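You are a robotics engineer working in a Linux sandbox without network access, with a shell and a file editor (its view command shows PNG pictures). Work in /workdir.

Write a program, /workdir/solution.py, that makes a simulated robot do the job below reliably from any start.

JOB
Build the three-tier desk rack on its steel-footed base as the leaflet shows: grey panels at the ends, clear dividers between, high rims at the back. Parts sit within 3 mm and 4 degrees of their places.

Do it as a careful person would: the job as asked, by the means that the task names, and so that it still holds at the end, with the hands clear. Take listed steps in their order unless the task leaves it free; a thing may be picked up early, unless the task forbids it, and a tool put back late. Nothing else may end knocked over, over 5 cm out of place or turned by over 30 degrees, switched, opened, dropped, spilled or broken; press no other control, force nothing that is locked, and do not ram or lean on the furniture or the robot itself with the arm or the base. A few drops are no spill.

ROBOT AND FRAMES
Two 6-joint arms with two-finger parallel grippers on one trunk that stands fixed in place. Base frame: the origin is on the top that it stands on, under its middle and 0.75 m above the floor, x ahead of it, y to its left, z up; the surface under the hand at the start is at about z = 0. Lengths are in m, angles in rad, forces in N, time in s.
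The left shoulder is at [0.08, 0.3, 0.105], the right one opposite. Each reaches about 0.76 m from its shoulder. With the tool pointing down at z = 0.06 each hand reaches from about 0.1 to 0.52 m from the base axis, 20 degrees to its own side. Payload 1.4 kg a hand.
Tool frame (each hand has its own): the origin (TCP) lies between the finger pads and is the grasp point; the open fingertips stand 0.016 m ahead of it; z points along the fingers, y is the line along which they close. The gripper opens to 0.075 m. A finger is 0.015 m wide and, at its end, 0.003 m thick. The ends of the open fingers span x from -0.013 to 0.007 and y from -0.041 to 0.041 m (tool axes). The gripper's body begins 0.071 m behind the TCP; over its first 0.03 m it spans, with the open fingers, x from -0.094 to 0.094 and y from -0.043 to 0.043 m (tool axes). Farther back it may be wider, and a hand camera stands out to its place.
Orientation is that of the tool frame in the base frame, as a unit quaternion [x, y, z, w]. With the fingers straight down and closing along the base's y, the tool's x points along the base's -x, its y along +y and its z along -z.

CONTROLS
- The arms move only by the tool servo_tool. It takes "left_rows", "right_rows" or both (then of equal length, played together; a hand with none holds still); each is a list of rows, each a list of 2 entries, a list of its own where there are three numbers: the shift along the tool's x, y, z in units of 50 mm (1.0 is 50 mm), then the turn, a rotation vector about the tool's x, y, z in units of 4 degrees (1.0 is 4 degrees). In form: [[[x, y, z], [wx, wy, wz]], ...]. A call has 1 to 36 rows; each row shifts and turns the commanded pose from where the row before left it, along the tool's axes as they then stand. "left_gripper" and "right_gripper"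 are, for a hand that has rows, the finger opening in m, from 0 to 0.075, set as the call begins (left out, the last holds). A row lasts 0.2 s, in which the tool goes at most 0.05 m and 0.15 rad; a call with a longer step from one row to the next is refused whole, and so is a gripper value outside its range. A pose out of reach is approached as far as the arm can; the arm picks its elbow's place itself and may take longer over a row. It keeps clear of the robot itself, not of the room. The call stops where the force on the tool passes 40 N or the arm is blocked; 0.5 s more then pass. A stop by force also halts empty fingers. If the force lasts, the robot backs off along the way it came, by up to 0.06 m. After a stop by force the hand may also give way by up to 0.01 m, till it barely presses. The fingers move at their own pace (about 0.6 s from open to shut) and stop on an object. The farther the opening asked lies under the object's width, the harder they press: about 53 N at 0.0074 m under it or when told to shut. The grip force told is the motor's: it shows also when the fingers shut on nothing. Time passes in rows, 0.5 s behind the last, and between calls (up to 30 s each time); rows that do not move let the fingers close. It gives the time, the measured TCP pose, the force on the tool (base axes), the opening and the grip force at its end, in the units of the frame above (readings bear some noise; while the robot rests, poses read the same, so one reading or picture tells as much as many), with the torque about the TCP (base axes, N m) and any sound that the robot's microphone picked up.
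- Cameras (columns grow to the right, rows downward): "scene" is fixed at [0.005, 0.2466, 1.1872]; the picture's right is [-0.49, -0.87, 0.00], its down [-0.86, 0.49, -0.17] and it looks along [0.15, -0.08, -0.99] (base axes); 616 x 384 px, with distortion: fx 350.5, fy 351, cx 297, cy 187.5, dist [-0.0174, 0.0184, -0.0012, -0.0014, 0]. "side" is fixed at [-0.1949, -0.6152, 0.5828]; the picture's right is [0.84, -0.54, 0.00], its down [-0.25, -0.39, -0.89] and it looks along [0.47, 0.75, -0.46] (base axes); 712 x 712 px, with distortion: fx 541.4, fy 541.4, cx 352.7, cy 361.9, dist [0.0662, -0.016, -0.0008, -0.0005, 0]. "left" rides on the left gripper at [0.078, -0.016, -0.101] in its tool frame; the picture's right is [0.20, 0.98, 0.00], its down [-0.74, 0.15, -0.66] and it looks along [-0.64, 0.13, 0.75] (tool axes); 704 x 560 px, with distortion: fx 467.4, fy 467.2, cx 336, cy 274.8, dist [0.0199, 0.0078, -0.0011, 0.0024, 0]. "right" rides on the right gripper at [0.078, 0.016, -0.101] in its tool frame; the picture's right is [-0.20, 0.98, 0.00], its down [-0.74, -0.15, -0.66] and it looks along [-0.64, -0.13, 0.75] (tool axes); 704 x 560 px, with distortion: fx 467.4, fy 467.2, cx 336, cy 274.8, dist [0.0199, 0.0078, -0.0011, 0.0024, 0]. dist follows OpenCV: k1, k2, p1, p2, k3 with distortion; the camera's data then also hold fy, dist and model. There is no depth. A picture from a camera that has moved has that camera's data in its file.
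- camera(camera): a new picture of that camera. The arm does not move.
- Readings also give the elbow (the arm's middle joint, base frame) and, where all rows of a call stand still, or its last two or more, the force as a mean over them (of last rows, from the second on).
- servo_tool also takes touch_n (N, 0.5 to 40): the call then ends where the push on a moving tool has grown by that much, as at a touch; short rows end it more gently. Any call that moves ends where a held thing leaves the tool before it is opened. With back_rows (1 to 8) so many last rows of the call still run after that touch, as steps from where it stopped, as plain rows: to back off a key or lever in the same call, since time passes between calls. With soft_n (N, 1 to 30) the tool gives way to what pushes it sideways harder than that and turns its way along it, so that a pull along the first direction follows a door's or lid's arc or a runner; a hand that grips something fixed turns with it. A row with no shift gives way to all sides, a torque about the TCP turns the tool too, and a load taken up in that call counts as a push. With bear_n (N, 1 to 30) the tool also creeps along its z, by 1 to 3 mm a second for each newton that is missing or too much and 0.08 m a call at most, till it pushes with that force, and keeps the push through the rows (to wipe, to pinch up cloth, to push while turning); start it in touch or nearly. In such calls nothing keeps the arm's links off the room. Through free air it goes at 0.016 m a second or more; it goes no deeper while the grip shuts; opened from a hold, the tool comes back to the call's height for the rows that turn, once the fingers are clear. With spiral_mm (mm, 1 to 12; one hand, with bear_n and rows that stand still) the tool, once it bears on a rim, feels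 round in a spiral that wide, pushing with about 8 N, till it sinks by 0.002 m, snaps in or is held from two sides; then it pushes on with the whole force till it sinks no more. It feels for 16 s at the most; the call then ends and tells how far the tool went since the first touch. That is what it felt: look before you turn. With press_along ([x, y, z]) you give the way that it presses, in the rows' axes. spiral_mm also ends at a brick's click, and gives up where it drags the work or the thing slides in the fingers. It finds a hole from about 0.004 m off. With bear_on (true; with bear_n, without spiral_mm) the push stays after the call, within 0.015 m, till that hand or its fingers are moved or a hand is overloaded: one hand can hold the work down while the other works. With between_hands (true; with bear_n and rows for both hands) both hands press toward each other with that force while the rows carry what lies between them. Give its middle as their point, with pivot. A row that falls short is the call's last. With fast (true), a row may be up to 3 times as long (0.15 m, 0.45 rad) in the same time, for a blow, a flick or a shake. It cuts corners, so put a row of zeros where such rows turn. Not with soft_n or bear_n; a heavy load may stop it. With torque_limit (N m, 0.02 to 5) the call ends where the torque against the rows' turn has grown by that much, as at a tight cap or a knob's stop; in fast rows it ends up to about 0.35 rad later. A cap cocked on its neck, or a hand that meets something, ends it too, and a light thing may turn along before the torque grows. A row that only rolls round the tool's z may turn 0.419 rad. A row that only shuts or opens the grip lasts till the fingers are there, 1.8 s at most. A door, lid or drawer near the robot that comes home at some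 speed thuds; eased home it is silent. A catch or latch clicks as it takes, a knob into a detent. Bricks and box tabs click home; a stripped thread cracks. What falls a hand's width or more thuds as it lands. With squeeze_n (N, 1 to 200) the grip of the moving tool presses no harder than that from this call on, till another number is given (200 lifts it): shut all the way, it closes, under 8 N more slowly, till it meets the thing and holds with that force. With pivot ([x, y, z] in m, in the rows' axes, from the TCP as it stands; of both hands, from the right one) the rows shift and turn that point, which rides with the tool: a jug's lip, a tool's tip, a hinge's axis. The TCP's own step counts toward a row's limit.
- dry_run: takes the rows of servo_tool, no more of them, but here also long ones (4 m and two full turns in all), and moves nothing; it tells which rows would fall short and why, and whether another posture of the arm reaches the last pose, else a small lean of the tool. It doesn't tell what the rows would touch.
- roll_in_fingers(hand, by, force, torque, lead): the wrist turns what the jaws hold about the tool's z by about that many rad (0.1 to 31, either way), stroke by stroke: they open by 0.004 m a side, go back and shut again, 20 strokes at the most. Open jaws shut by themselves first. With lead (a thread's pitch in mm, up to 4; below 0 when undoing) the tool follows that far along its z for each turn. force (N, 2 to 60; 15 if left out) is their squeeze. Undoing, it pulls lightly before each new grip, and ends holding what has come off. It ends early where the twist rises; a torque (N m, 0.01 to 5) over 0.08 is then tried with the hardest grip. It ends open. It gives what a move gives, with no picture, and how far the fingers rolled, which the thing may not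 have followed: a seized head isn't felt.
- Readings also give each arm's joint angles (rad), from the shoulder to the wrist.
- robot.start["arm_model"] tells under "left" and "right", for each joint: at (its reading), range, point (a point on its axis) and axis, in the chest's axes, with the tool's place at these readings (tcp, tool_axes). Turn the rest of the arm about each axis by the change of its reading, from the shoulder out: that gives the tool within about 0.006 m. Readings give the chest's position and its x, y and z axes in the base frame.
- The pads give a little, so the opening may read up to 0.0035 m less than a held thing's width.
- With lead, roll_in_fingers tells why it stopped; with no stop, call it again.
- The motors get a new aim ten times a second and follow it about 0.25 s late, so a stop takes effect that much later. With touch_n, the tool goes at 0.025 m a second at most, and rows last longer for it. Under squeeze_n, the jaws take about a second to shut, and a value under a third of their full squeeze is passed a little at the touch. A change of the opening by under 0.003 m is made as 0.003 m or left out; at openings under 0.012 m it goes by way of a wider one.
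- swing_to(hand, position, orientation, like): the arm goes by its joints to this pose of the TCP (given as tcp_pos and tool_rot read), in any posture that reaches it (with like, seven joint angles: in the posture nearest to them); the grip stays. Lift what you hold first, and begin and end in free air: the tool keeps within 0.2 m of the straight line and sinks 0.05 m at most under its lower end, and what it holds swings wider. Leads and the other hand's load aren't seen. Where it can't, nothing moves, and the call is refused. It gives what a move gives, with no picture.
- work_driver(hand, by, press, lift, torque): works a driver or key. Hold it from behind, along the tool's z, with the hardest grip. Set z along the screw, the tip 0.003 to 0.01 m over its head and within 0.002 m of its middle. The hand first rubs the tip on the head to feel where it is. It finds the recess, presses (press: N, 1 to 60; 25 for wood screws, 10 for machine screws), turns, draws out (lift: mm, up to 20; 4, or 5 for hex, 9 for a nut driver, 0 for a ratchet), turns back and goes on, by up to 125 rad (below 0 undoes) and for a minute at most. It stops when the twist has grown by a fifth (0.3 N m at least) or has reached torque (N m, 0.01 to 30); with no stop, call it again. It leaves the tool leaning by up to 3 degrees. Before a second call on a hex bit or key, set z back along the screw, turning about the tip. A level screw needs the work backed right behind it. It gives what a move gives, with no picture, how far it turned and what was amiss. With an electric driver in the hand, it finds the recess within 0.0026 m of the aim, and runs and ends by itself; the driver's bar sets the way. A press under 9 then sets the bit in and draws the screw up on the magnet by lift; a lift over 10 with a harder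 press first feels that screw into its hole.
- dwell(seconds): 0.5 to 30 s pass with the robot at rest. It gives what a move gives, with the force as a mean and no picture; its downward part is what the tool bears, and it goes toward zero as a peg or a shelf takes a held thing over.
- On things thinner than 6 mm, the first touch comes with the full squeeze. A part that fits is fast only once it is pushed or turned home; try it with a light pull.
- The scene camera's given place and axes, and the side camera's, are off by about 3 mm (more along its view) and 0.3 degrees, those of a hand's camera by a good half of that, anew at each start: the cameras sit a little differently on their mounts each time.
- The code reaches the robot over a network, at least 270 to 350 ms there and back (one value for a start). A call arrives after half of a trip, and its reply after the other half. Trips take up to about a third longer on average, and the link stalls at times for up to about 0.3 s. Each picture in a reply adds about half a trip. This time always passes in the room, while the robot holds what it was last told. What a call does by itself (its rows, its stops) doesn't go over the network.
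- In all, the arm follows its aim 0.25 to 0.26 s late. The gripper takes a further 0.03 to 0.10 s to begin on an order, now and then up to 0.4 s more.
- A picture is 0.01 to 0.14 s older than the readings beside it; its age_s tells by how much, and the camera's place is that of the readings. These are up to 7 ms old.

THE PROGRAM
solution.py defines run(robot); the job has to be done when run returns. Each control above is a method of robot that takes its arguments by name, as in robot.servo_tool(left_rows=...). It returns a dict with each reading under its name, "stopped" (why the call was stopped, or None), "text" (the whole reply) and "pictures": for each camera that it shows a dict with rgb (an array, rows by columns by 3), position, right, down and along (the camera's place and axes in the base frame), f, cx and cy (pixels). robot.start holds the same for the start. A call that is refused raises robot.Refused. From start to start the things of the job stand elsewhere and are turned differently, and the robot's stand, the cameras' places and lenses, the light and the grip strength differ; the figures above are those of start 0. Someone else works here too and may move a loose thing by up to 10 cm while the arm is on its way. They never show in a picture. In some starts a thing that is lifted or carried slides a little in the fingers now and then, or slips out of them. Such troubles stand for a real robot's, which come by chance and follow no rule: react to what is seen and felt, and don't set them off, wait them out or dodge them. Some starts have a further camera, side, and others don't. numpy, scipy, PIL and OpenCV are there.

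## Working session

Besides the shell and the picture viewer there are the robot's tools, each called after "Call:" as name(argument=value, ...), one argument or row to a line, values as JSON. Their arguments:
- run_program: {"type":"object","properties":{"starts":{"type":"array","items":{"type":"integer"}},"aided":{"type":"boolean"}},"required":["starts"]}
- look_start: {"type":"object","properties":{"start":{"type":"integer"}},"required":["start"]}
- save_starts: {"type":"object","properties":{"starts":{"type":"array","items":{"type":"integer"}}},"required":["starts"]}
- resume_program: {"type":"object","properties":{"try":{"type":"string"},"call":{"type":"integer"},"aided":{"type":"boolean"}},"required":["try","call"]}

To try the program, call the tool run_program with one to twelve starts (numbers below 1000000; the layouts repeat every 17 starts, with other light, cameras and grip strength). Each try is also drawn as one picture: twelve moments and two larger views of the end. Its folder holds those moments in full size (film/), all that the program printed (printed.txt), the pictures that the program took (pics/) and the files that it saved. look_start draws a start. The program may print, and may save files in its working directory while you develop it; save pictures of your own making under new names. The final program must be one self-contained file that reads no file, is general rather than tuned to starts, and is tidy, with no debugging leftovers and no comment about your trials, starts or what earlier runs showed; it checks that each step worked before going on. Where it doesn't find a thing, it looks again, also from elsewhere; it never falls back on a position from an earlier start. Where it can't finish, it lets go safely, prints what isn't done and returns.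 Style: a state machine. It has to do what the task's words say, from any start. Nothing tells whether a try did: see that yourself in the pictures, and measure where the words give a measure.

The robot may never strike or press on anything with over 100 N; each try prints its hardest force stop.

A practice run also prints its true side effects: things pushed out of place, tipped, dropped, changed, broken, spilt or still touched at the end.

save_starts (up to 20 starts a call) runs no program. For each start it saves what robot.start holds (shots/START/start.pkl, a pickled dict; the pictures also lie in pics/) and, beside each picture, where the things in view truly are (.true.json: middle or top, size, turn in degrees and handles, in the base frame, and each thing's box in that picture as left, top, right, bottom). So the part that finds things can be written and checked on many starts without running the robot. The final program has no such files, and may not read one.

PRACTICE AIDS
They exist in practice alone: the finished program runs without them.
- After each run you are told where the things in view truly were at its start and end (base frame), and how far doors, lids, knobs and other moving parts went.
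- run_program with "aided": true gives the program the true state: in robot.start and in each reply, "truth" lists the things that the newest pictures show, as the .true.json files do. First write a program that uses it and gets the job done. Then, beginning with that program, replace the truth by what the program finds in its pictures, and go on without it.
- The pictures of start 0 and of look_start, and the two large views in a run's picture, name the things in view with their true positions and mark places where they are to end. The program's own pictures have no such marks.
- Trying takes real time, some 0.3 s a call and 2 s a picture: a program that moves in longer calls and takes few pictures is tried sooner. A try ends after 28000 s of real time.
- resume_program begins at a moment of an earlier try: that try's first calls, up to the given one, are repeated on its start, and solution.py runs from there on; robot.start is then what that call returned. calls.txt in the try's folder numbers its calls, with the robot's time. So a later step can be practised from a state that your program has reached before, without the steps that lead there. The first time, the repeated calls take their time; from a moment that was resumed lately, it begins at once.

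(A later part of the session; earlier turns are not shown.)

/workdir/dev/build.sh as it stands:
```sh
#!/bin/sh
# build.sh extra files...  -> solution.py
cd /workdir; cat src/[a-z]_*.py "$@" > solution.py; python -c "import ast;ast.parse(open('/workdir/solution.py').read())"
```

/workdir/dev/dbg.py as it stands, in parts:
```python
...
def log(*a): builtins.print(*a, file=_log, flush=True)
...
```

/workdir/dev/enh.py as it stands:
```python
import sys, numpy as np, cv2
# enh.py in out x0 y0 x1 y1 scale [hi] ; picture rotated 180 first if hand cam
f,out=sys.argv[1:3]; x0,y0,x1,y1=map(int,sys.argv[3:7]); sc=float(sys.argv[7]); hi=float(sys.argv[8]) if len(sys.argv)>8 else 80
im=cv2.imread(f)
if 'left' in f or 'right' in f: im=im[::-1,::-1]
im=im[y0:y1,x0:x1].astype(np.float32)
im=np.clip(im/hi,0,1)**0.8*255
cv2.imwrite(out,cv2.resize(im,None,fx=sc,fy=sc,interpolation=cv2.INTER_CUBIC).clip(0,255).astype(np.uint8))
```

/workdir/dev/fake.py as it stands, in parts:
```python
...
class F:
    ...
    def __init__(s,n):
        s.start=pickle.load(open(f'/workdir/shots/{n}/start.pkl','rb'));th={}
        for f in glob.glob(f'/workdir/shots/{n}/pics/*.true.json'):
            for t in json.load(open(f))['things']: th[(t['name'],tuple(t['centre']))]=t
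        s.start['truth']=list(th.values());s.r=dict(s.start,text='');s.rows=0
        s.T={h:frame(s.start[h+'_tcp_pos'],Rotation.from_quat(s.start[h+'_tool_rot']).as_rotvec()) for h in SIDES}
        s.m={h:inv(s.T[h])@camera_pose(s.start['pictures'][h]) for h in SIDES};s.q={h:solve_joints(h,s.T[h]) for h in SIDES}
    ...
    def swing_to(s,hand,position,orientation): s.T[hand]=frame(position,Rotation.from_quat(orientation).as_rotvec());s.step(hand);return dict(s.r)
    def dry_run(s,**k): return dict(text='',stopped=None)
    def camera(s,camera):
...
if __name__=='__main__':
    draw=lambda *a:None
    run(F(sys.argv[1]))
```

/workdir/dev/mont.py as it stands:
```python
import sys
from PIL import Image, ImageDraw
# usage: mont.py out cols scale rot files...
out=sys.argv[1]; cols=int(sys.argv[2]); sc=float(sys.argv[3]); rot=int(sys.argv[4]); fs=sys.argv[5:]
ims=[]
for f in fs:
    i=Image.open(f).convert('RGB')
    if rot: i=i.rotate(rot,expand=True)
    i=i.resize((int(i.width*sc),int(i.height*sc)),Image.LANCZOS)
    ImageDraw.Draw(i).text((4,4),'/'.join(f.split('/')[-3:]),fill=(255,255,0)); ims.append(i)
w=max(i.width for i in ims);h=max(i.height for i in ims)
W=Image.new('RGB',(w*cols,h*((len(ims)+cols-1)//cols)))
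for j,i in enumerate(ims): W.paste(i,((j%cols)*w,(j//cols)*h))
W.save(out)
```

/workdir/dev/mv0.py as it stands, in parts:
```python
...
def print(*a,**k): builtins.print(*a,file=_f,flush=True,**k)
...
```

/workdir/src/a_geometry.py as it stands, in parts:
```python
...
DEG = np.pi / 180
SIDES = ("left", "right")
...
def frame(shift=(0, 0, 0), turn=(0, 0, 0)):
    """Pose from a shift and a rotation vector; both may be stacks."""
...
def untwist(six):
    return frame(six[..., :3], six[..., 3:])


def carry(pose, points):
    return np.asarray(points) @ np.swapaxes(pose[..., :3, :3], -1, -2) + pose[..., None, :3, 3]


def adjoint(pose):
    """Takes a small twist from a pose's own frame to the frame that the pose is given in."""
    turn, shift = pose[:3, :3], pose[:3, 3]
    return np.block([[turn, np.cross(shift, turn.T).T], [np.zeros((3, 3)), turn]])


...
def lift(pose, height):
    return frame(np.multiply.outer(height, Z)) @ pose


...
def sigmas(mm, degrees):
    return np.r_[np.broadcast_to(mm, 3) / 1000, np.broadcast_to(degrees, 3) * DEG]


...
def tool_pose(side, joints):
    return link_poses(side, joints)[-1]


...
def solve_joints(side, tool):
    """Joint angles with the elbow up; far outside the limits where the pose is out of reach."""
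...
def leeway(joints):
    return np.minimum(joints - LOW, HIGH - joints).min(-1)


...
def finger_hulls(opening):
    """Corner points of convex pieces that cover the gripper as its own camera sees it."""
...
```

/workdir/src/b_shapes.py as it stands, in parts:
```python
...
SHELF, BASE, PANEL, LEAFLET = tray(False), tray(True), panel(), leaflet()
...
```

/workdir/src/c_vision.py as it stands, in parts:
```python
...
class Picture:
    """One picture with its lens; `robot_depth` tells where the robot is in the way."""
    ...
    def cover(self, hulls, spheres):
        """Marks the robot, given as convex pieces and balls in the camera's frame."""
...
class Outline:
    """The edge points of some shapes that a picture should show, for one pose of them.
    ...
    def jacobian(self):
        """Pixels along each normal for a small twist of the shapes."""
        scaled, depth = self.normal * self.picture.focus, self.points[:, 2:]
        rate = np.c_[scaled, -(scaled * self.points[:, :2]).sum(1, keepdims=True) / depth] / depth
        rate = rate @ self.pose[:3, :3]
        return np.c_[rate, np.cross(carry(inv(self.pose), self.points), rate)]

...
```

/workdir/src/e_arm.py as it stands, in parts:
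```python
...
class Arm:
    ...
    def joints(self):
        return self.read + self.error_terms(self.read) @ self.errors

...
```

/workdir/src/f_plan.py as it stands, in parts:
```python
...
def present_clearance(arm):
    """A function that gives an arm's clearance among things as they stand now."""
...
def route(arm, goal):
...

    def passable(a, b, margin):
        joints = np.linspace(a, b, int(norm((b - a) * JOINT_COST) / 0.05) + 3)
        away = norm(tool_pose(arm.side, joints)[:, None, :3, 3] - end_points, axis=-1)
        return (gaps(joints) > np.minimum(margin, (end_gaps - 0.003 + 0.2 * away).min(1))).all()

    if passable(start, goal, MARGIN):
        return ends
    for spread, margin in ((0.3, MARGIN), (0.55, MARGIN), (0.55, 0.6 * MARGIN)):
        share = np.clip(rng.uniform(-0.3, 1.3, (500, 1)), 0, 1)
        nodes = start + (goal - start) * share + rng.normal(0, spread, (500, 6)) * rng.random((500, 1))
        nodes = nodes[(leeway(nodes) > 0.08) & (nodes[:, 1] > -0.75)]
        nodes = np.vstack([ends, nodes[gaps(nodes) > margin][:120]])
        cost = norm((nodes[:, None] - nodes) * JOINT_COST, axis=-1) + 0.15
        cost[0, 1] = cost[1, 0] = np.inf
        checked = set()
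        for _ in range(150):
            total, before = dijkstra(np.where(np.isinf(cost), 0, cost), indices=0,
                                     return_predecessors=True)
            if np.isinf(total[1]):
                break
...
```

```bash
cd /workdir; python - <<'E'
s=open('dev/fake.py').read()
s=s.replace("s.r=dict(s.start,text='')","s.r=dict(s.start,text='time_s')").replace("text='',","text='time_s',")
s=s.replace("    draw=lambda *a:None\n","""    draw=lambda *a:None
    class Fit:
        def __init__(s,picture,parts,guess,covariance,screens,rng):
            o=Outline(picture,parts,guess,screens);J=o.jacobian();s.pose=s.guess=guess;s.prior=inv(covariance);s.expected=o.weight.sum();s.support=.8*s.expected;s.score=.8*(s.expected>8);s.information=J.T*o.weight@J/8
""")
open('dev/fake.py','w').write(s)
s=open('dev/dbg.py').read()
s+='''_route = route
def route(arm, goal):
    t = time.time(); g = present_clearance(arm)(np.array([arm.joints(), goal]))
    try: r = _route(arm, goal); return r
    except Trouble: r = []; raise
    finally: log("   route %s corners %d gaps %s goal %s %.1fs" % (arm.side, len(r), (g * 1000).round(), goal.round(2), time.time() - t))
'''
open('dev/dbg.py','w').write(s)
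E
dev/build.sh dev/dbg.py dev/e5.py; time python dev/fake.py 9 2>&1 | grep -E 'route|view|Trouble|fit' | cut -c1-150 | head -70 | tail -62;python dev/fake.py 9 2>&1 | grep -E 'route|Trouble' | tail -3
```

```text
view [-1.2388 -0.6039  2.3283  1.0799  0.6232  1.1482] 0.0017215088312849795 0.4480783939361572
   route right corners 3 gaps [43. 55.] goal [-1.24 -0.6   2.33  1.08  0.62  1.15] 0.5s
   #8 fit right holder     x7 score 0.80 sup  928/1160 d [ -0.0   0.0   0.0 | -0.00 -0.00  0.00] 0.0s
   #8 fit right base       x1 score 0.00 sup    3/   3 d [  0.0   0.0   0.0 |  0.00  0.00  0.00] 0.0s
view [-0.0374 -0.1749  2.0221  1.3249  0.5016  0.4593] 0.0002918518520777584 0.4689910411834717
   route right corners 3 gaps [55. 42.] goal [-0.04 -0.17  2.02  1.32  0.5   0.46] 0.5s
   #10 fit right base       x1 score 0.80 sup 1213/1516 d [  0.0   0.0   0.0 |  0.00 -0.00 -0.00] 0.0s
   #10 fit right holder     x7 score 0.00 sup    0/   0 d [  0.0   0.0   0.0 |  0.00 -0.00 -0.00] 0.0s
   route right corners 3 gaps [42. 28.] goal [-0.23  0.05  1.7   1.4   0.    0.23] 0.3s
   #12 fit right holder     x7 score 0.80 sup  564/ 705 d [  0.0   0.0  -0.0 | -0.00  0.00  0.00] 0.0s
   #12 fit right panel0     x1 score 0.80 sup  116/ 145 d [  0.0   0.0  -0.0 | -0.00  0.00 -0.00] 0.0s
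   #14 fit right holder     x7 score 0.80 sup  560/ 700 d [  0.0   0.0   0.0 | -0.00 -0.00  0.00] 0.0s
   #14 fit right panel0     x1 score 0.80 sup  127/ 159 d [  0.0   0.0   0.0 |  0.00  0.00  0.00] 0.0s
   #16 fit right holder     x7 score 0.80 sup  489/ 611 d [  0.0   0.0   0.0 | -0.00  0.00  0.00] 0.0s
   #16 fit right panel0     x1 score 0.80 sup  165/ 206 d [  0.0   0.0  -0.0 | -0.00  0.00  0.00] 0.0s
   #18 fit right panel0     x1 score 0.80 sup   77/  96 d [  0.0   0.0   0.0 |  0.00 -0.00 -0.00] 0.0s
   #20 fit right panel0     x1 score 0.80 sup   77/  96 d [  0.0   0.0   0.0 |  0.00 -0.00 -0.00] 0.0s
   route right corners 3 gaps [36. 13.] goal [ 0.21 -0.06  1.8   1.4  -0.   -0.23] 0.2s
   #24 fit right base       x1 score 0.80 sup  571/ 714 d [  0.0   0.0   0.0 |  0.00 -0.00 -0.00] 0.0s
   #24 fit right panel0     x1 score 0.80 sup   77/  96 d [  0.0   0.0   0.0 |  0.00  0.00  0.00] 0.0s
   #26 fit right base       x1 score 0.80 sup  573/ 717 d [  0.0   0.0   0.0 |  0.00 -0.00  0.00] 0.0s
   #26 fit right panel0     x1 score 0.80 sup   77/  96 d [  0.0   0.0   0.0 |  0.00 -0.00 -0.00] 0.0s
   #28 fit right base       x1 score 0.80 sup  582/ 728 d [  0.0   0.0   0.0 |  0.00 -0.00 -0.00] 0.0s
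   #28 fit right panel0     x1 score 0.80 sup   77/  96 d [  0.0   0.0   0.0 | -0.00 -0.00  0.00] 0.0s
   #30 fit right base       x1 score 0.80 sup  582/ 728 d [  0.0   0.0  -0.0 |  0.00 -0.00  0.00] 0.0s
   #30 fit right panel0     x1 score 0.80 sup   77/  96 d [  0.0   0.0   0.0 |  0.00  0.00 -0.00] 0.0s
   #32 fit right base       x1 score 0.80 sup  562/ 703 d [ -0.0   0.0   0.0 |  0.00 -0.00  0.00] 0.0s
   #32 fit right panel0     x1 score 0.80 sup   76/  94 d [  0.0   0.0   0.0 |  0.00 -0.00 -0.00] 0.0s
   #34 fit right base       x1 score 0.80 sup  564/ 705 d [ -0.0   0.0  -0.0 |  0.00 -0.00  0.00] 0.0s
   #34 fit right panel0     x1 score 0.80 sup   73/  91 d [  0.0   0.0   0.0 |  0.00 -0.00 -0.00] 0.0s
   #36 fit right base       x1 score 0.80 sup  545/ 682 d [ -0.0  -0.0   0.0 |  0.00  0.00  0.00] 0.0s
   #36 fit right panel0     x1 score 0.80 sup   71/  88 d [  0.0   0.0   0.0 |  0.00 -0.00 -0.00] 0.0s
   #38 fit right base       x1 score 0.80 sup  523/ 654 d [  0.0   0.0   0.0 | -0.00  0.00  0.00] 0.0s
   #38 fit right panel0     x1 score 0.80 sup   68/  85 d [  0.0   0.0   0.0 |  0.00  0.00 -0.00] 0.0s
   #40 fit right base       x1 score 0.80 sup  502/ 628 d [  0.0   0.0   0.0 |  0.00 -0.00 -0.00] 0.0s
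   #40 fit right panel0     x1 score 0.80 sup   64/  79 d [  0.0   0.0   0.0 | -0.00  0.00 -0.00] 0.0s
   #43 fit right base       x1 score 0.80 sup  497/ 622 d [ -0.0  -0.0   0.0 |  0.00 -0.00  0.00] 0.0s
   #43 fit right panel0     x1 score 0.80 sup  144/ 180 d [  0.0   0.0   0.0 |  0.00  0.00  0.00] 0.0s
   #45 fit right base       x1 score 0.80 sup  619/ 773 d [  0.0  -0.0   0.0 | -0.00  0.00 -0.00] 0.0s
   #45 fit right panel0     x1 score 0.80 sup  114/ 142 d [ -0.0   0.0   0.0 |  0.00  0.00 -0.00] 0.0s
   route right corners 3 gaps [23. 27.] goal [-0.45 -0.15  1.88  1.15  0.13  0.43] 0.3s
   #47 fit right holder     x6 score 0.80 sup  405/ 506 d [  0.0   0.0   0.0 |  0.00 -0.00  0.00] 0.0s
   #47 fit right panel1     x1 score 0.80 sup  104/ 130 d [ -0.0   0.0  -0.0 | -0.00 -0.00  0.00] 0.0s
   #49 fit right holder     x6 score 0.80 sup  415/ 519 d [  0.0   0.0   0.0 |  0.00 -0.00 -0.00] 0.0s
   #49 fit right panel1     x1 score 0.80 sup  120/ 150 d [  0.0   0.0   0.0 | -0.00 -0.00  0.00] 0.0s
   #51 fit right holder     x6 score 0.80 sup  454/ 567 d [  0.0   0.0   0.0 |  0.00 -0.00 -0.00] 0.0s
   #51 fit right panel1     x1 score 0.80 sup  160/ 200 d [ -0.0  -0.0   0.0 |  0.00 -0.00 -0.00] 0.0s
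   #53 fit right panel1     x1 score 0.80 sup   68/  85 d [  0.0   0.0   0.0 |  0.00 -0.00 -0.00] 0.0s
   #55 fit right panel1     x1 score 0.80 sup   71/  89 d [ -0.0   0.0   0.0 | -0.00  0.00 -0.00] 0.0s
   route right corners 3 gaps [35. 13.] goal [ 0.81  0.03  1.7   1.2  -0.22 -0.81] 0.6s
   #59 fit right base       x1 score 0.80 sup  746/ 933 d [  0.0   0.0   0.0 |  0.00 -0.00 -0.00] 0.0s
   #59 fit right panel1     x1 score 0.80 sup   71/  89 d [  0.0   0.0   0.0 | -0.00 -0.00 -0.00] 0.0s
   #61 fit right base       x1 score 0.80 sup  851/1064 d [ -0.0  -0.0   0.0 | -0.00  0.00 -0.00] 0.0s
   #61 fit right panel1     x1 score 0.80 sup   71/  89 d [  0.0  -0.0   0.0 |  0.00 -0.00  0.00] 0.0s
   #63 fit right base       x1 score 0.80 sup  876/1095 d [ -0.0   0.0   0.0 |  0.00 -0.00  0.00] 0.0s
   #63 fit right panel1     x1 score 0.80 sup   71/  89 d [  0.0   0.0   0.0 | -0.00  0.00 -0.00] 0.0s
   #65 fit right base       x1 score 0.80 sup  876/1095 d [  0.0   0.0   0.0 | -0.00 -0.00  0.00] 0.0s
   #65 fit right panel1     x1 score 0.80 sup   68/  85 d [ -0.0  -0.0   0.0 | -0.00  0.00 -0.00] 0.0s
   #67 fit right base       x1 score 0.80 sup  884/1105 d [ -0.0   0.0  -0.0 | -0.00  0.00 -0.00] 0.0s
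   #67 fit right panel1     x1 score 0.80 sup   68/  85 d [  0.0  -0.0   0.0 | -0.00  0.00 -0.00] 0.0s
   #69 fit right base       x1 score 0.80 sup  889/1111 d [ -0.0   0.0   0.0 | -0.00  0.00 -0.00] 0.0s
   #69 fit right panel1     x1 score 0.80 sup   68/  85 d [  0.0   0.0   0.0 | -0.00  0.00 -0.00] 0.0s
   route right corners 3 gaps [35. 13.] goal [ 0.81  0.03  1.7   1.2  -0.22 -0.81] 0.7s
   route right corners 3 gaps [22. 28.] goal [-0.65 -0.17  1.91  1.04  0.27  0.6 ] 0.3s
   route right corners 3 gaps [35. 13.] goal [ 1.04  0.24  1.47  1.19 -0.39 -1.01] 2.0s
real	0m10.395s
user	0m10.387s
sys	0m0.211s
```

```bash
cd /workdir; python - <<'E'
s=open('src/f_plan.py').read()
s=s.replace("""        nodes = nodes[(leeway(nodes) > 0.08) & (nodes[:, 1] > -0.75)]
""","""        nodes = np.vstack([raised, nodes])
        nodes = nodes[(leeway(nodes) > 0.05) & (nodes[:, 1] > -0.75)]
""")
s=s.replace("""    for spread, margin in ((0.3""","""    raised = np.vstack([solve_joints(arm.side, lift(tool_pose(arm.side, ends), height))
                        for height in (0.02, 0.04, 0.07, 0.11)]
                       + [ends - np.array([0, 0.5, 0.5, 0, 0, 0]) * angle for angle in (0.1, 0.2, 0.4)])
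    for spread, margin in ((0.3""")
open('src/f_plan.py','w').write(s)
E
dev/build.sh dev/dbg.py dev/e5.py; python dev/fake.py 9 2>&1 | grep -E 'route|Trouble'
```

```text
   route right corners 3 gaps [42. 37.] goal [-1.03 -0.13  1.93  1.32  0.36 -1.73] 0.2s
   route right corners 2 gaps [37. 43.] goal [-0.06 -0.25  2.16  1.14  0.65  0.95] 0.0s
   route right corners 3 gaps [43. 55.] goal [-1.24 -0.6   2.33  1.08  0.62  1.15] 0.4s
   route right corners 3 gaps [55. 42.] goal [-0.04 -0.17  2.02  1.32  0.5   0.46] 0.5s
   route right corners 3 gaps [42. 28.] goal [-0.23  0.05  1.7   1.4   0.    0.23] 0.3s
   route right corners 3 gaps [36. 13.] goal [ 0.21 -0.06  1.8   1.4  -0.   -0.23] 0.2s
   route right corners 3 gaps [23. 27.] goal [-0.45 -0.15  1.88  1.15  0.13  0.43] 0.3s
   route right corners 3 gaps [35. 13.] goal [ 0.81  0.03  1.7   1.2  -0.22 -0.81] 0.8s
   route right corners 3 gaps [22. 28.] goal [-0.65 -0.17  1.91  1.04  0.27  0.6 ] 0.3s
   route right corners 3 gaps [35. 13.] goal [ 1.04  0.24  1.47  1.19 -0.39 -1.01] 1.6s
```

Call:
run_program(
  starts=[9],
  aided=true,
)

```text
start 9: the program crashed; ended at 133 s after 62 calls; force stops 0; side effects: rack uprightb is still touched; picture: runs/007_start9/film.png
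truly, at the start (base frame, m): rack base middle [0.269, -0.122, 0.029], turned -91.0 degrees; grey end panel middle [0.293, -0.365, 0.055], turned -90.0 degrees; clear rack divider middle [0.293, -0.409, 0.055], turned -90.0 degrees; grey end panel middle [0.293, -0.453, 0.055], turned -90.0 degrees; black rack shelf middle [0.23, 0.251, 0.025], turned 94.0 degrees; grey end panel middle [0.293, -0.497, 0.055], turned -90.0 degrees; clear rack divider middle [0.293, -0.541, 0.055], turned -90.0 degrees; grey end panel middle [0.293, -0.585, 0.055], turned -90.0 degrees; black rack shelf middle [0.524, 0.223, 0.025], turned 49.0 degrees; leaflet middle [0.516, -0.359, 0.133], turned -70.0 degrees
truly, at the end (base frame, m): rack base middle [0.269, -0.122, 0.029], turned -91.0 degrees; grey end panel middle [0.267, -0.246, 0.069], turned -91.0 degrees; clear rack divider middle [0.298, -0.411, 0.115], turned -90.0 degrees; grey end panel middle [0.293, -0.453, 0.055], turned -90.0 degrees; black rack shelf middle [0.23, 0.251, 0.025], turned 94.0 degrees; grey end panel middle [0.293, -0.497, 0.055], turned -90.0 degrees; clear rack divider middle [0.293, -0.541, 0.055], turned -90.0 degrees; grey end panel middle [0.293, -0.585, 0.055], turned -90.0 degrees; black rack shelf middle [0.524, 0.223, 0.025], turned 49.0 degrees; leaflet middle [0.516, -0.359, 0.133], turned -70.0 degrees
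Traceback (most recent call last):
  File "solution.py", line 1044, in run
    travel(R, solve_joints("right", goal(0.035)))
    ~~~~~~^^^^^^^^^^^^^^^^^^^^^^^^^^^^^^^^^^^^^^^
  File "solution.py", line 895, in travel
    corners, path = route(arm, goal), []
                    ~~~~~^^^^^^^^^^^
  File "solution.py", line 1007, in route
    try: r = _route(arm, goal); return r
             ~~~~~~^^^^^^^^^^^
  File "solution.py", line 888, in route
    raise Trouble(f"no clear way for the {arm.side} arm")
<run_path>.Trouble: no clear way for the right arm
```

```bash
cd /workdir; cut -c1-230 runs/007_start9/log.txt; ls runs/007_start9/ov
```

```text
view [-1.0268 -0.1347  1.9279  1.3172  0.3631 -1.726 ] 0.0019432315364624948 0.44307518005371094
   route right corners 3 gaps [42. 37.] goal [-1.03 -0.13  1.93  1.32  0.36 -1.73] 0.2s
   #3 t10 r n14 at [ 0.2742 -0.4631  0.1558] miss [ -0.6  -0.6  -1.6 | -0.22  0.35  0.14] dq [ 1  2  2 -3 -7  2] F [1.8, -1.8, 0.3] w 0.0258
   #4 fit right holder     x7 score 0.66 sup  565/ 789 d [ 10.2 -10.5  -3.4 | -0.80 -4.48  4.37] 1.5s
   #4 fit right base       x1 score 0.58 sup  133/ 220 d [ -2.6  -1.7  -2.2 | -0.02  0.18  0.24] 0.2s
errors [ 0.0342  0.9387 -0.5704  0.9296  2.584  -4.8174  0.      0.0366 -0.0502  0.0555 -0.2793  0.001   0.0021  0.0845 -0.0228  0.0506  0.1407 -0.0944]
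view [ 0.5605 -0.2347  2.0249  1.227   0.1187 -0.4449] 0.00029309844676511806 0.36815738677978516
   route right corners 2 gaps [39. 74.] goal [ 0.56 -0.23  2.02  1.23  0.12 -0.44] 0.0s
   #5 t20 r n19 at [ 0.2093 -0.1606  0.1273] miss [ -0.1   0.1   0.3 |  0.22 -0.17 -0.16] dq [-1 -5  3 -3  2 -2] F [2.6, 1.0, 2.0] w 0.0258
   #6 fit right base       x1 score 0.77 sup 1107/1351 d [-16.4  -1.7   4.0 |  0.18  1.10  0.55] 1.4s
   #6 fit right holder     x7 score 0.48 sup   30/  59 d [  0.0  -1.2  -0.8 |  0.00 -0.06  0.03] 0.3s
errors [-1.3053  1.0067 -0.4812  1.1359  2.1558 -3.7151  0.      0.0425 -0.0352  0.2566 -0.8919  0.0074 -0.3066 -0.0346  0.1374  0.1946 -0.4331  0.1017]
view [-0.8787 -0.1776  1.8327  1.2019  0.2283 -1.7319] 0.001724536790288969 0.46064138412475586
   route right corners 2 gaps [72. 66.] goal [-0.88 -0.18  1.83  1.2   0.23 -1.73] 0.0s
   #7 t30 r n17 at [ 0.3113 -0.4726  0.1891] miss [  2.9   1.8   0.1 |  0.07 -0.22  0.52] dq [10  3 -1 -4  3 -2] F [-1.8, 2.9, -2.5] w 0.0258
   #8 fit right holder     x7 score 0.60 sup  499/ 826 d [  0.5  -4.8  -1.6 | -0.25 -0.28 -0.28] 1.4s
   #8 fit right base       x1 score 0.00 sup    0/   0 d [  0.0  -0.0   0.0 | -0.00 -0.00  0.00] 0.0s
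errors [-1.2288  1.1115 -0.5193  1.1177  2.2643 -3.7734  0.      0.0464 -0.0511 -0.0105 -0.8454  0.0008  0.1076  0.0506 -0.0983 -0.0884  0.2551 -0.0454]
view [ 0.1659 -0.0227  1.9945  1.2009  0.5187  0.1452] 0.0002273294136344713 0.31136178970336914
   route right corners 2 gaps [66. 51.] goal [ 0.17 -0.02  1.99  1.2   0.52  0.15] 0.0s
   #9 t39 r n13 at [ 0.2542 -0.1922  0.107 ] miss [ -2.7  -2.9  -1.4 | -0.70  0.79 -0.13] dq [ -4   2   4  11 -10   2] F [1.0, -1.0, 2.8] w 0.0258
   #10 fit right base       x1 score 0.75 sup 1243/1578 d [ -3.6  -2.5  -1.4 | -0.11  0.38  0.29] 1.1s
   #10 fit right holder     x7 score 0.00 sup    0/   0 d [ -0.0  -0.0  -0.0 |  0.00  0.00  0.00] 0.0s
errors [-1.3024  1.235  -0.7139  1.1298  2.1689 -3.8099  0.      0.0437 -0.0359 -0.158  -0.6171 -0.0092 -0.2232 -0.0726 -0.2533  0.1192 -0.2244 -0.0578]
=== panel 0
   route right corners 3 gaps [51. 28.] goal [-0.23  0.04  1.7   1.4  -0.    0.23] 0.2s
   #11 t44 r n7 at [ 0.2915 -0.3647  0.1445] miss [ -0.2   0.3  -0.5 |  0.58  0.20 -0.03] dq [-4  4 -2  3  9  4] F [-3.3, 1.5, -2.3] w 0.0258
   #12 fit right holder     x7 score 0.69 sup  521/ 759 d [  5.6  -5.0  -0.9 | -0.54 -0.47 -0.32] 1.2s
   #12 fit right panel0     x1 score 0.63 sup   94/ 146 d [  0.5  -0.5   0.1 | -0.04  0.26 -0.08] 0.2s
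   #13 t48 r n2 at [ 0.2922 -0.3656  0.126 ] miss [  0.7  -0.0  -0.0 |  0.28 -0.21  0.11] dq [-2  1 -1 -2  6  4] F [4.8, 0.6, 2.0] w 0.0258
   #14 fit right holder     x7 score 0.65 sup  482/ 744 d [  1.3  -0.5   0.0 |  0.13 -0.25 -0.12] 1.1s
   #14 fit right panel0     x1 score 0.59 sup   98/ 160 d [  0.1  -0.1  -0.8 | -0.05 -0.40  0.32] 0.1s
   #15 t52 r n5 at [ 0.2917 -0.3646  0.0787] miss [  0.3   0.8  -1.2 | -0.05  0.04 -0.24] dq [ 3  2  3 -4 -1 -7] F [0.7, -1.0, 2.5] w 0.0258
   #16 t53 r n1 at [ 0.2907 -0.3663  0.081 ] miss [ -0.7  -0.9   1.1 | -0.13  0.25 -0.13] dq [-2  1 -5  8 -3  0] F [0.0, 0.5, -2.3] w 0.0258
   #17 t54 r n1 at [ 0.2921 -0.3646  0.0803] miss [  0.7   0.8   0.4 |  0.13 -0.04  0.44] dq [ 3  1 -3  2  2  5] F [3.4, -1.1, 0.9] w 0.0258
   #18 fit right holder     x7 score 0.63 sup  414/ 639 d [ -1.7  -0.3  -0.9 |  0.14  0.04  0.10] 0.8s
   #18 fit right panel0     x1 score 0.60 sup  125/ 203 d [ -0.7  -0.2  -0.8 | -0.07 -0.06  0.13] 0.1s
rel [ -1.9  -0.1  -1.7 |  0.10 -0.20 -0.33]
width 0.0053
held [  1.8  -1.4  -1.3 | -0.30 -0.40 -0.43]
   #20 fit right panel0     x1 score 0.61 sup   64/  95 d [  2.9  -0.7   0.4 |  0.14  0.29  0.13] 0.5s
   #21 t62 r n6 at [ 0.2926 -0.3646  0.1095] miss [  0.2   0.5  -1.8 |  0.11  0.08  0.26] dq [ 2  2  5 -5  1  3] F [-0.2, -0.7, -3.2] w 0.0053
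   #22 fit right panel0     x1 score 0.65 sup   65/  95 d [  0.4   0.0  -0.2 | -0.02 -0.00 -0.09] 0.4s
   #23 t65 r n4 at [ 0.2929 -0.3634  0.1393] miss [  0.2   0.8  -0.1 |  0.07 -0.20  0.30] dq [ 2 -3  3 -3  2  3] F [-0.5, -0.9, -2.5] w 0.0053
   route right corners 3 gaps [37. 13.] goal [ 0.22 -0.06  1.8   1.4  -0.01 -0.24] 0.2s
   #24 t68 r n10 at [ 0.2672 -0.2436  0.1458] miss [ -0.2   0.1  -0.1 |  0.05 -0.17 -0.22] dq [ 0 -3  3 -3  0 -4] F [3.7, -0.9, 1.6] w 0.0053
   #25 t69 r n1 at [ 0.2673 -0.2437  0.1454] miss [ -0.1   0.0  -0.5 |  0.02 -0.06 -0.05] dq [ 0 -1  3 -3  0 -1] F [-2.1, -0.9, -1.9] w 0.0053
   #26 fit right base       x1 score 0.74 sup  522/ 720 d [ -2.2  -1.3   0.8 | -0.10  0.30  0.34] 0.7s
   #26 fit right panel0     x1 score 0.71 sup   73/  95 d [  0.3  -0.3  -0.0 | -0.11 -0.18 -0.09] 0.0s
   truth [([0.268, -0.248, 0.119], -91.0, 1), ([0.293, -0.453, 0.055], -90.0, 0), ([0.293, -0.497, 0.055], -90.0, 0), ([0.293, -0.585, 0.055], -90.0, 0)]
off [  1.2   0.9  34.6 |  0.12 -0.37 -0.49] doubt [  0.5   0.7   1.2 |  0.33  0.22  0.29] in hand [  0.3  -2.2  -1.4 | -0.27  0.27 -0.06]
   #27 t73 r n3 at [ 0.2676 -0.2435  0.1233] miss [  0.2   0.2   0.4 | -0.05 -0.11  0.07] dq [ 2 -1 -1  0 -1  0] F [2.4, -0.5, 1.0] w 0.0053
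   #28 fit right base       x1 score 0.75 sup  546/ 727 d [ -2.1   0.4   0.6 |  0.05  0.32  0.14] 0.8s
   #28 fit right panel0     x1 score 0.74 sup   76/  97 d [  0.1  -0.3   0.2 | -0.04 -0.13 -0.04] 0.0s
   truth [([0.268, -0.248, 0.097], -91.0, 1), ([0.293, -0.453, 0.055], -90.0, 0), ([0.293, -0.497, 0.055], -90.0, 0), ([0.293, -0.585, 0.055], -90.0, 0)]
off [  0.9   0.1  12.3 |  0.01 -0.49 -0.09] doubt [  0.5   0.6   1.1 |  0.29  0.20  0.27] in hand [  0.3  -2.2  -1.4 | -0.28  0.22 -0.10]
   #29 t76 r n1 at [ 0.2671 -0.2453  0.1162] miss [ -0.4  -1.6   1.3 | -0.28 -0.08 -0.22] dq [-3 -3 -2  5 -5 -1] F [1.9, -0.2, 0.6] w 0.0053
   #30 t77 r n1 at [ 0.2676 -0.2426  0.112 ] miss [  0.0   1.1  -2.9 |  0.17  0.48  0.02] dq [ 1  9  5 -6  5 -1] F [-0.2, -1.2, -0.5] w 0.0053
   #31 t78 r n1 at [ 0.2673 -0.2433  0.1152] miss [ -0.3   0.4   0.3 |  0.08  0.16  0.26] dq [ 1  2 -2  3  2  3] F [-0.2, -0.8, -2.4] w 0.0053
   #32 fit right base       x1 score 0.76 sup  574/ 749 d [  0.3  -0.5  -0.2 | -0.11 -0.01  0.16] 0.8s
   #32 fit right panel0     x1 score 0.84 sup   85/  97 d [  0.0  -0.4   0.7 | -0.00 -0.06 -0.02] 0.0s
   truth [([0.268, -0.246, 0.088], -91.0, 0), ([0.293, -0.453, 0.055], -90.0, 0), ([0.293, -0.497, 0.055], -90.0, 0), ([0.293, -0.585, 0.055], -90.0, 0)]
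off [ -1.0  -0.2   4.7 | -0.11 -0.02  0.12] doubt [  0.5   0.6   1.0 |  0.26  0.18  0.25] in hand [  0.3  -2.4  -1.1 | -0.25  0.19 -0.11]
   #33 t81 r n1 at [ 0.2676 -0.2434  0.1149] miss [ -0.1   0.2   0.2 |  0.12 -0.11  0.15] dq [ 0 -2  1 -1  2  2] F [3.1, 1.2, 1.2] w 0.0053
   #34 fit right base       x1 score 0.76 sup  581/ 741 d [  0.6   0.7   0.1 |  0.04  0.05 -0.12] 0.9s
   #34 fit right panel0     x1 score 0.84 sup   85/  95 d [  0.0  -0.3   0.5 | -0.01 -0.05 -0.01] 0.0s
   truth [([0.268, -0.246, 0.087], -90.0, 0), ([0.293, -0.453, 0.055], -90.0, 0), ([0.293, -0.497, 0.055], -90.0, 0), ([0.293, -0.585, 0.055], -90.0, 0)]
off [ -0.8  -0.5   4.3 | -0.01  0.00  0.16] doubt [  0.4   0.5   0.9 |  0.24  0.16  0.23] in hand [  0.3  -2.4  -0.9 | -0.23  0.16 -0.12]
   #35 t84 r n3 at [ 0.2667 -0.2437  0.1068] miss [ -1.1   0.0   0.4 | -0.01  0.05  0.03] dq [ 1 -3  2  2  0 -1] F [0.6, 0.7, 1.5] w 0.0053
   #36 fit right base       x1 score 0.75 sup  554/ 724 d [  0.1   0.5  -0.5 | -0.09  0.06 -0.10] 0.7s
   #36 fit right panel0     x1 score 0.87 sup   88/  94 d [ -0.1  -0.5   0.4 | -0.24  0.03 -0.04] 0.0s
   truth [([0.268, -0.246, 0.08], -90.0, 0), ([0.293, -0.453, 0.055], -90.0, 0), ([0.293, -0.497, 0.055], -90.0, 0), ([0.293, -0.585, 0.055], -90.0, 0)]
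off [ -0.7  -0.9  -2.9 | -0.15 -0.06  0.13]
   #37 t88 r n3 at [ 0.2671 -0.2433  0.0997] miss [ -0.9   0.4   1.5 |  0.02  0.22  0.12] dq [ 2  0 -5  9  1  0] F [-0.5, 1.0, 1.8] w 0.0053
   #38 fit right base       x1 score 0.75 sup  557/ 730 d [ -0.0   0.5  -0.2 | -0.08  0.03 -0.06] 0.6s
   #38 fit right panel0     x1 score 0.88 sup   86/  93 d [ -0.1  -0.2   0.4 |  0.02  0.02 -0.04] 0.0s
   truth [([0.268, -0.246, 0.073], -91.0, 0), ([0.293, -0.453, 0.055], -90.0, 0), ([0.293, -0.497, 0.055], -90.0, 0), ([0.293, -0.585, 0.055], -90.0, 0)]
off [ -0.7  -0.9 -10.1 | -0.21 -0.06  0.14]
   #39 t91 r n3 at [ 0.2667 -0.2432  0.0959] miss [ -1.5   0.5   6.0 |  0.00  0.22  0.17] dq [  3  -5 -19  27   1   0] F [2.3, 1.4, 8.1] w 0.0053
   #40 fit right base       x1 score 0.75 sup  549/ 719 d [  0.0  -0.1  -0.4 | -0.09  0.03 -0.02] 0.8s
   #40 fit right panel0     x1 score 0.88 sup   84/  91 d [ -0.1  -0.1   0.3 |  0.04  0.02 -0.03] 0.1s
   truth [([0.268, -0.246, 0.069], -91.0, 0), ([0.293, -0.453, 0.055], -90.0, 0), ([0.293, -0.497, 0.055], -90.0, 0), ([0.293, -0.585, 0.055], -90.0, 0)]
off [ -0.6  -1.0 -13.6 | -0.13 -0.07  0.15]
   #41 t94 r n4 at [ 0.2664 -0.2432  0.0953] miss [ -1.9   0.5  13.7 |  0.06 -0.09  0.18] dq [  4 -17 -40  55   1  -1] F [4.5, 2.1, 17.5] w 0.0053
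   #42 fit right base       x1 score 0.75 sup  553/ 724 d [ -0.3  -0.1  -0.4 | -0.08  0.04 -0.00] 0.7s
   #42 fit right panel0     x1 score 0.88 sup   85/  91 d [ -0.1  -0.1   0.3 | -0.02  0.01 -0.02] 0.2s
   truth [([0.268, -0.246, 0.069], -91.0, 0), ([0.293, -0.453, 0.055], -90.0, 0), ([0.293, -0.497, 0.055], -90.0, 0), ([0.293, -0.585, 0.055], -90.0, 0)]
off [ -0.7  -1.6 -13.4 |  0.12 -0.00  0.12]
   #43 t98 r n6 at [ 0.2659 -0.2435  0.0951] miss [ -2.5   0.2  21.7 |  0.30 -0.70  0.06] dq [  2 -36 -55  79   2   0] F [3.5, 2.9, 23.4] w 0.0053
   #44 fit right base       x1 score 0.76 sup  557/ 727 d [ -0.1  -0.0  -0.8 | -0.10  0.04 -0.02] 0.7s
   #44 fit right panel0     x1 score 0.87 sup   86/  91 d [ -0.0  -0.3   0.3 | -0.64 -0.06 -0.00] 0.1s
   truth [([0.267, -0.246, 0.069], -91.0, 0), ([0.293, -0.453, 0.055], -90.0, 0), ([0.293, -0.497, 0.055], -90.0, 0), ([0.293, -0.585, 0.055], -90.0, 0)]
off [ -0.6  -1.8 -13.6 |  0.22  0.24  0.06]
   #45 t101 r n1 at [ 0.2663 -0.2434  0.0967] miss [ -0.2  -0.3   1.1 |  0.10 -0.06  0.02] dq [-2 -3 -2  3  2  2] F [-1.3, -0.2, 4.7] w 0.0053
   #47 fit right base       x1 score 0.73 sup  497/ 699 d [ -1.0  -0.0   0.7 |  0.05  0.10  0.14] 0.7s
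   #47 fit right panel0     x1 score 0.73 sup  153/ 203 d [ -0.5  -0.7  -1.6 | -1.10 -0.10 -0.27] 0.2s
   truth [([0.267, -0.246, 0.069], -91.0, 0), ([0.293, -0.453, 0.055], -90.0, 0), ([0.293, -0.497, 0.055], -90.0, 0), ([0.293, -0.585, 0.055], -90.0, 0)]
   #48 t107 r n6 at [ 0.2682 -0.244   0.1557] miss [  1.1  -0.5  -0.3 |  0.06 -0.20  0.18] dq [-2  0  1 -5  0  6] F [-3.4, -1.5, -1.6] w 0.0262
   #49 fit right base       x1 score 0.76 sup  562/ 748 d [  0.1  -0.7   0.5 | -0.04  0.05  0.17] 0.8s
   #49 fit right panel0     x1 score 0.60 sup   91/ 143 d [  0.2   0.4   0.5 | -0.14  0.02  0.23] 0.1s
placed [ -0.6  -1.7 -13.8 | -0.74  0.03  0.03]
errors [-1.4127  0.9165 -0.6769  1.3192  2.1626 -3.7977  0.      0.0282 -0.0164  0.1739 -0.5105  0.0246  0.0079 -0.1029  0.069  -0.0267 -0.179  -0.2232] play [0.0041 0.0109 0.0144 0.009  0.0106 0.011 ] bias [ 0.0015 -0.0022 -0.001
=== panel 1
   route right corners 3 gaps [23. 27.] goal [-0.45 -0.16  1.88  1.15  0.13  0.43] 0.2s
   #50 t112 r n11 at [ 0.2931 -0.4083  0.1458] miss [  2.5   0.8   0.8 |  0.15  0.23  0.30] dq [  7  12 -14   6   0  -1] F [3.8, -0.3, 2.4] w 0.0262
   #51 fit right holder     x6 score 0.72 sup  350/ 504 d [  3.0  -3.6   0.4 | -0.16 -0.36 -0.44] 1.0s
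   #51 fit right panel1     x1 score 0.66 sup   88/ 127 d [  0.1  -0.2   0.4 |  0.09  0.12 -0.07] 0.1s
   #52 t116 r n3 at [ 0.2911 -0.4081  0.1252] miss [  0.7   1.1  -0.8 |  0.01  0.16  0.26] dq [ 6  3  0 -1 -1 -1] F [2.9, -0.2, 2.6] w 0.0262
   #53 fit right holder     x6 score 0.72 sup  389/ 541 d [  1.7  -2.0   0.2 | -0.09 -0.31 -0.21] 1.0s
   #53 fit right panel1     x1 score 0.64 sup  101/ 152 d [  0.2  -0.4  -0.0 |  0.00 -0.10  0.04] 0.2s
   #54 t119 r n5 at [ 0.287  -0.4089  0.0813] miss [ -3.3   0.2   1.3 | -0.27  0.13 -0.27] dq [ -2 -13   5   7  -6  -2] F [-0.1, 0.5, 2.3] w 0.0262
   #55 t121 r n1 at [ 0.2883 -0.4081  0.0798] miss [ -2.0   1.0  -0.2 | -0.04  0.19  0.06] dq [ 1 -6  5  3 -2  0] F [-1.8, 1.0, -2.0] w 0.0262
   #56 t122 r n1 at [ 0.2914 -0.4099  0.0798] miss [  1.1  -0.8  -0.1 | -0.00 -0.17  0.17] dq [-2  3 -2 -3  3  4] F [-2.0, 1.6, -1.9] w 0.0262
   #57 fit right holder     x6 score 0.69 sup  409/ 594 d [  0.5  -1.3   0.0 |  0.06 -0.14 -0.11] 1.1s
   #57 fit right panel1     x1 score 0.63 sup  129/ 202 d [ -0.0  -0.3  -0.3 | -0.12 -0.11  0.03] 0.2s
rel [ -2.2   0.1  -0.0 | -0.21 -0.28 -0.08]
width 0.0053
held [ -0.9  -3.0  -0.6 | -0.46 -0.24 -0.04]
   #59 fit right panel1     x1 score 0.60 sup   57/  90 d [  0.3  -0.3   0.4 |  0.18  0.33  0.11] 0.5s
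   #60 t130 r n6 at [ 0.2943 -0.4104  0.11  ] miss [  1.3  -0.7  -0.9 |  0.03 -0.18  0.08] dq [-1  4  1 -7  3  2] F [-0.6, 0.1, -3.3] w 0.0053
   #61 fit right panel1     x1 score 0.63 sup   63/  94 d [  0.2  -0.1  -0.1 | -0.05 -0.08 -0.07] 0.5s
   #62 t133 r n3 at [ 0.2962 -0.4126  0.1413] miss [  1.7  -2.5   0.7 | -0.32 -0.67 -0.16] dq [ -6  -2   0 -11   1   3] F [-0.1, 1.0, -3.3] w 0.0053
   route right corners 0 gaps [32. 13.] goal [ 0.82  0.05  1.68  1.21 -0.23 -0.82] 4.8s
real 255.49521255493164
004_right.jpg
006_right.jpg
008_right.jpg
010_right.jpg
012_right.jpg
014_right.jpg
018_right.jpg
020_right.jpg
022_right.jpg
026_right.jpg
028_right.jpg
032_right.jpg
034_right.jpg
036_right.jpg
038_right.jpg
040_right.jpg
042_right.jpg
044_right.jpg
047_right.jpg
049_right.jpg
051_right.jpg
053_right.jpg
057_right.jpg
059_right.jpg
061_right.jpg
```

```bash
cd /workdir; python dev/mont.py view/m.png 3 0.85 0 runs/007_start9/ov/{010,014,022,034,049,061}_right.jpg
```

```text
(no output)
```

View /workdir/view/m.png

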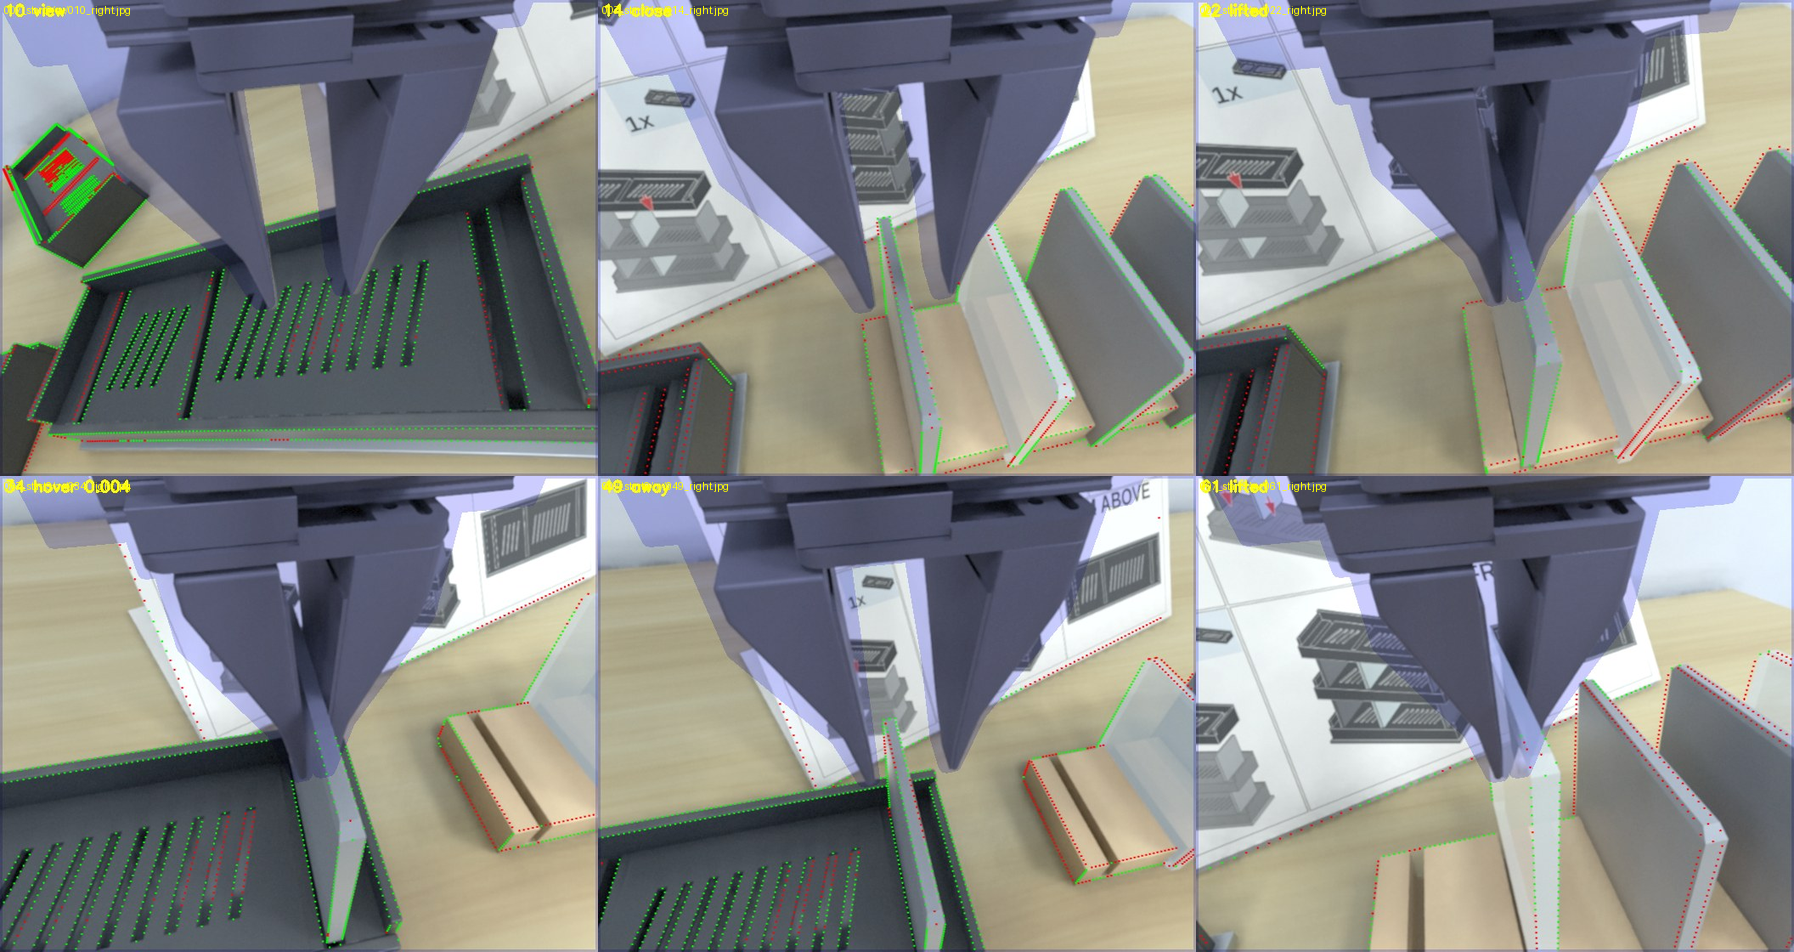

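```bash
cd /workdir/dev; cat > off.py <<'E'
import json,glob,pickle
exec(''.join(open(f).read() for f in sorted(glob.glob('/workdir/src/[a-z]_*.py'))))
np.set_printoptions(precision=3,suppress=True,linewidth=200)
def mmdeg(v): return "[%s | %s]" % (" ".join("%5.1f" % x for x in v[:3] * 1000), " ".join("%5.2f" % x for x in v[3:] / DEG))
def loadpic(f,width=.075,mount=None):
    d=json.load(open(f[:-4]+'.json'));d['rgb']=cv2.imread(f)[:,:,::-1];n=f[:-4].split('_')[-1];p=Picture(n,d)
    if n in SIDES:
        m=mount if mount is not None else untwist(np.array([0.0776,-0.0161,-0.1014,-0.599,-0.4888,1.3043] if n=='left' else [0.0778,0.016,-0.1009,-0.5157,-0.6325,1.6897]));p.mount=m
        p.cover([carry(inv(m),h*[1,1 if n=='left' else -1,1]) for h in finger_hulls(width)],np.zeros((0,4)))
    else: p.cover([],np.zeros((0,4)))
    return p
rng=np.random.default_rng(0)
def freefit(p,parts,T,eye=None,s=sigmas(8,2.5),screens=[]):
    eye=p.given_pose if eye is None else eye;g=inv(eye)@T;A=adjoint(inv(g));return Fit(p,parts,g,A@np.diag(s**2)@A.T+np.diag(sigmas(2,1)**2),screens,rng)
E
cat > t12.py <<'E'
from off import *
objs={'s0':(SHELF,frame([.23,.251,0],Z*94*DEG)),'b':(BASE,frame([.269,-.122,.008],Z*-91*DEG)),'s1':(SHELF,frame([.524,.223,0],Z*49*DEG))}
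for f in sorted(glob.glob('../runs/004_start9/pics/*_left.png')+glob.glob('../runs/004_start9/pics/*_right.png')):
    p=loadpic(f);F={}
    n={k:Outline(p,[(sh,np.eye(4))],inv(p.given_pose)@T,[]).weight.sum() for k,(sh,T) in objs.items()}
    if n['b']<350 or max(n['s0'],n['s1'])<250: continue
    for k,(sh,T) in objs.items():
        if n[k]>250: F[k]=freefit(p,[(sh,np.eye(4))],T)
    for k in F:
        if k!='b' and min(F[k].score,F['b'].score)>.55:
            a=inv(F['b'].pose)@F[k].pose; print(f[-13:],k,'%.2f %.2f'%(F['b'].score,F[k].score),int(n['b']),int(n[k]),'shelf in base z %.1f'%(a[2,3]*1000),'base in shelf z %.1f'%(inv(a)[2,3]*1000))
E
python t12.py; python enh.py ../runs/007_start9/pics/010_right.png ../view/a.png 0 330 704 560 2.2 200; ls ../runs/007_start9/pics | head
```

```text
/095_left.png s0 0.78 0.87 425 607 shelf in base z -8.3 base in shelf z 6.8
000_left.json
000_left.png
000_right.json
000_right.png
000_scene.json
000_scene.png
000_side.json
000_side.png
005_right.json
005_right.png[ WARN:0@0.010] global loadsave.cpp:275 findDecoder imread_('../runs/007_start9/pics/010_right.png'): can't open/read file: check file path/integrity
Traceback (most recent call last):
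  File "/workdir/dev/enh.py", line 5, in <module>
    if 'left' in f or 'right' in f: im=im[::-1,::-1]
                                       ~~^^^^^^^^^^^
TypeError: 'NoneType' object is not subscriptable
```

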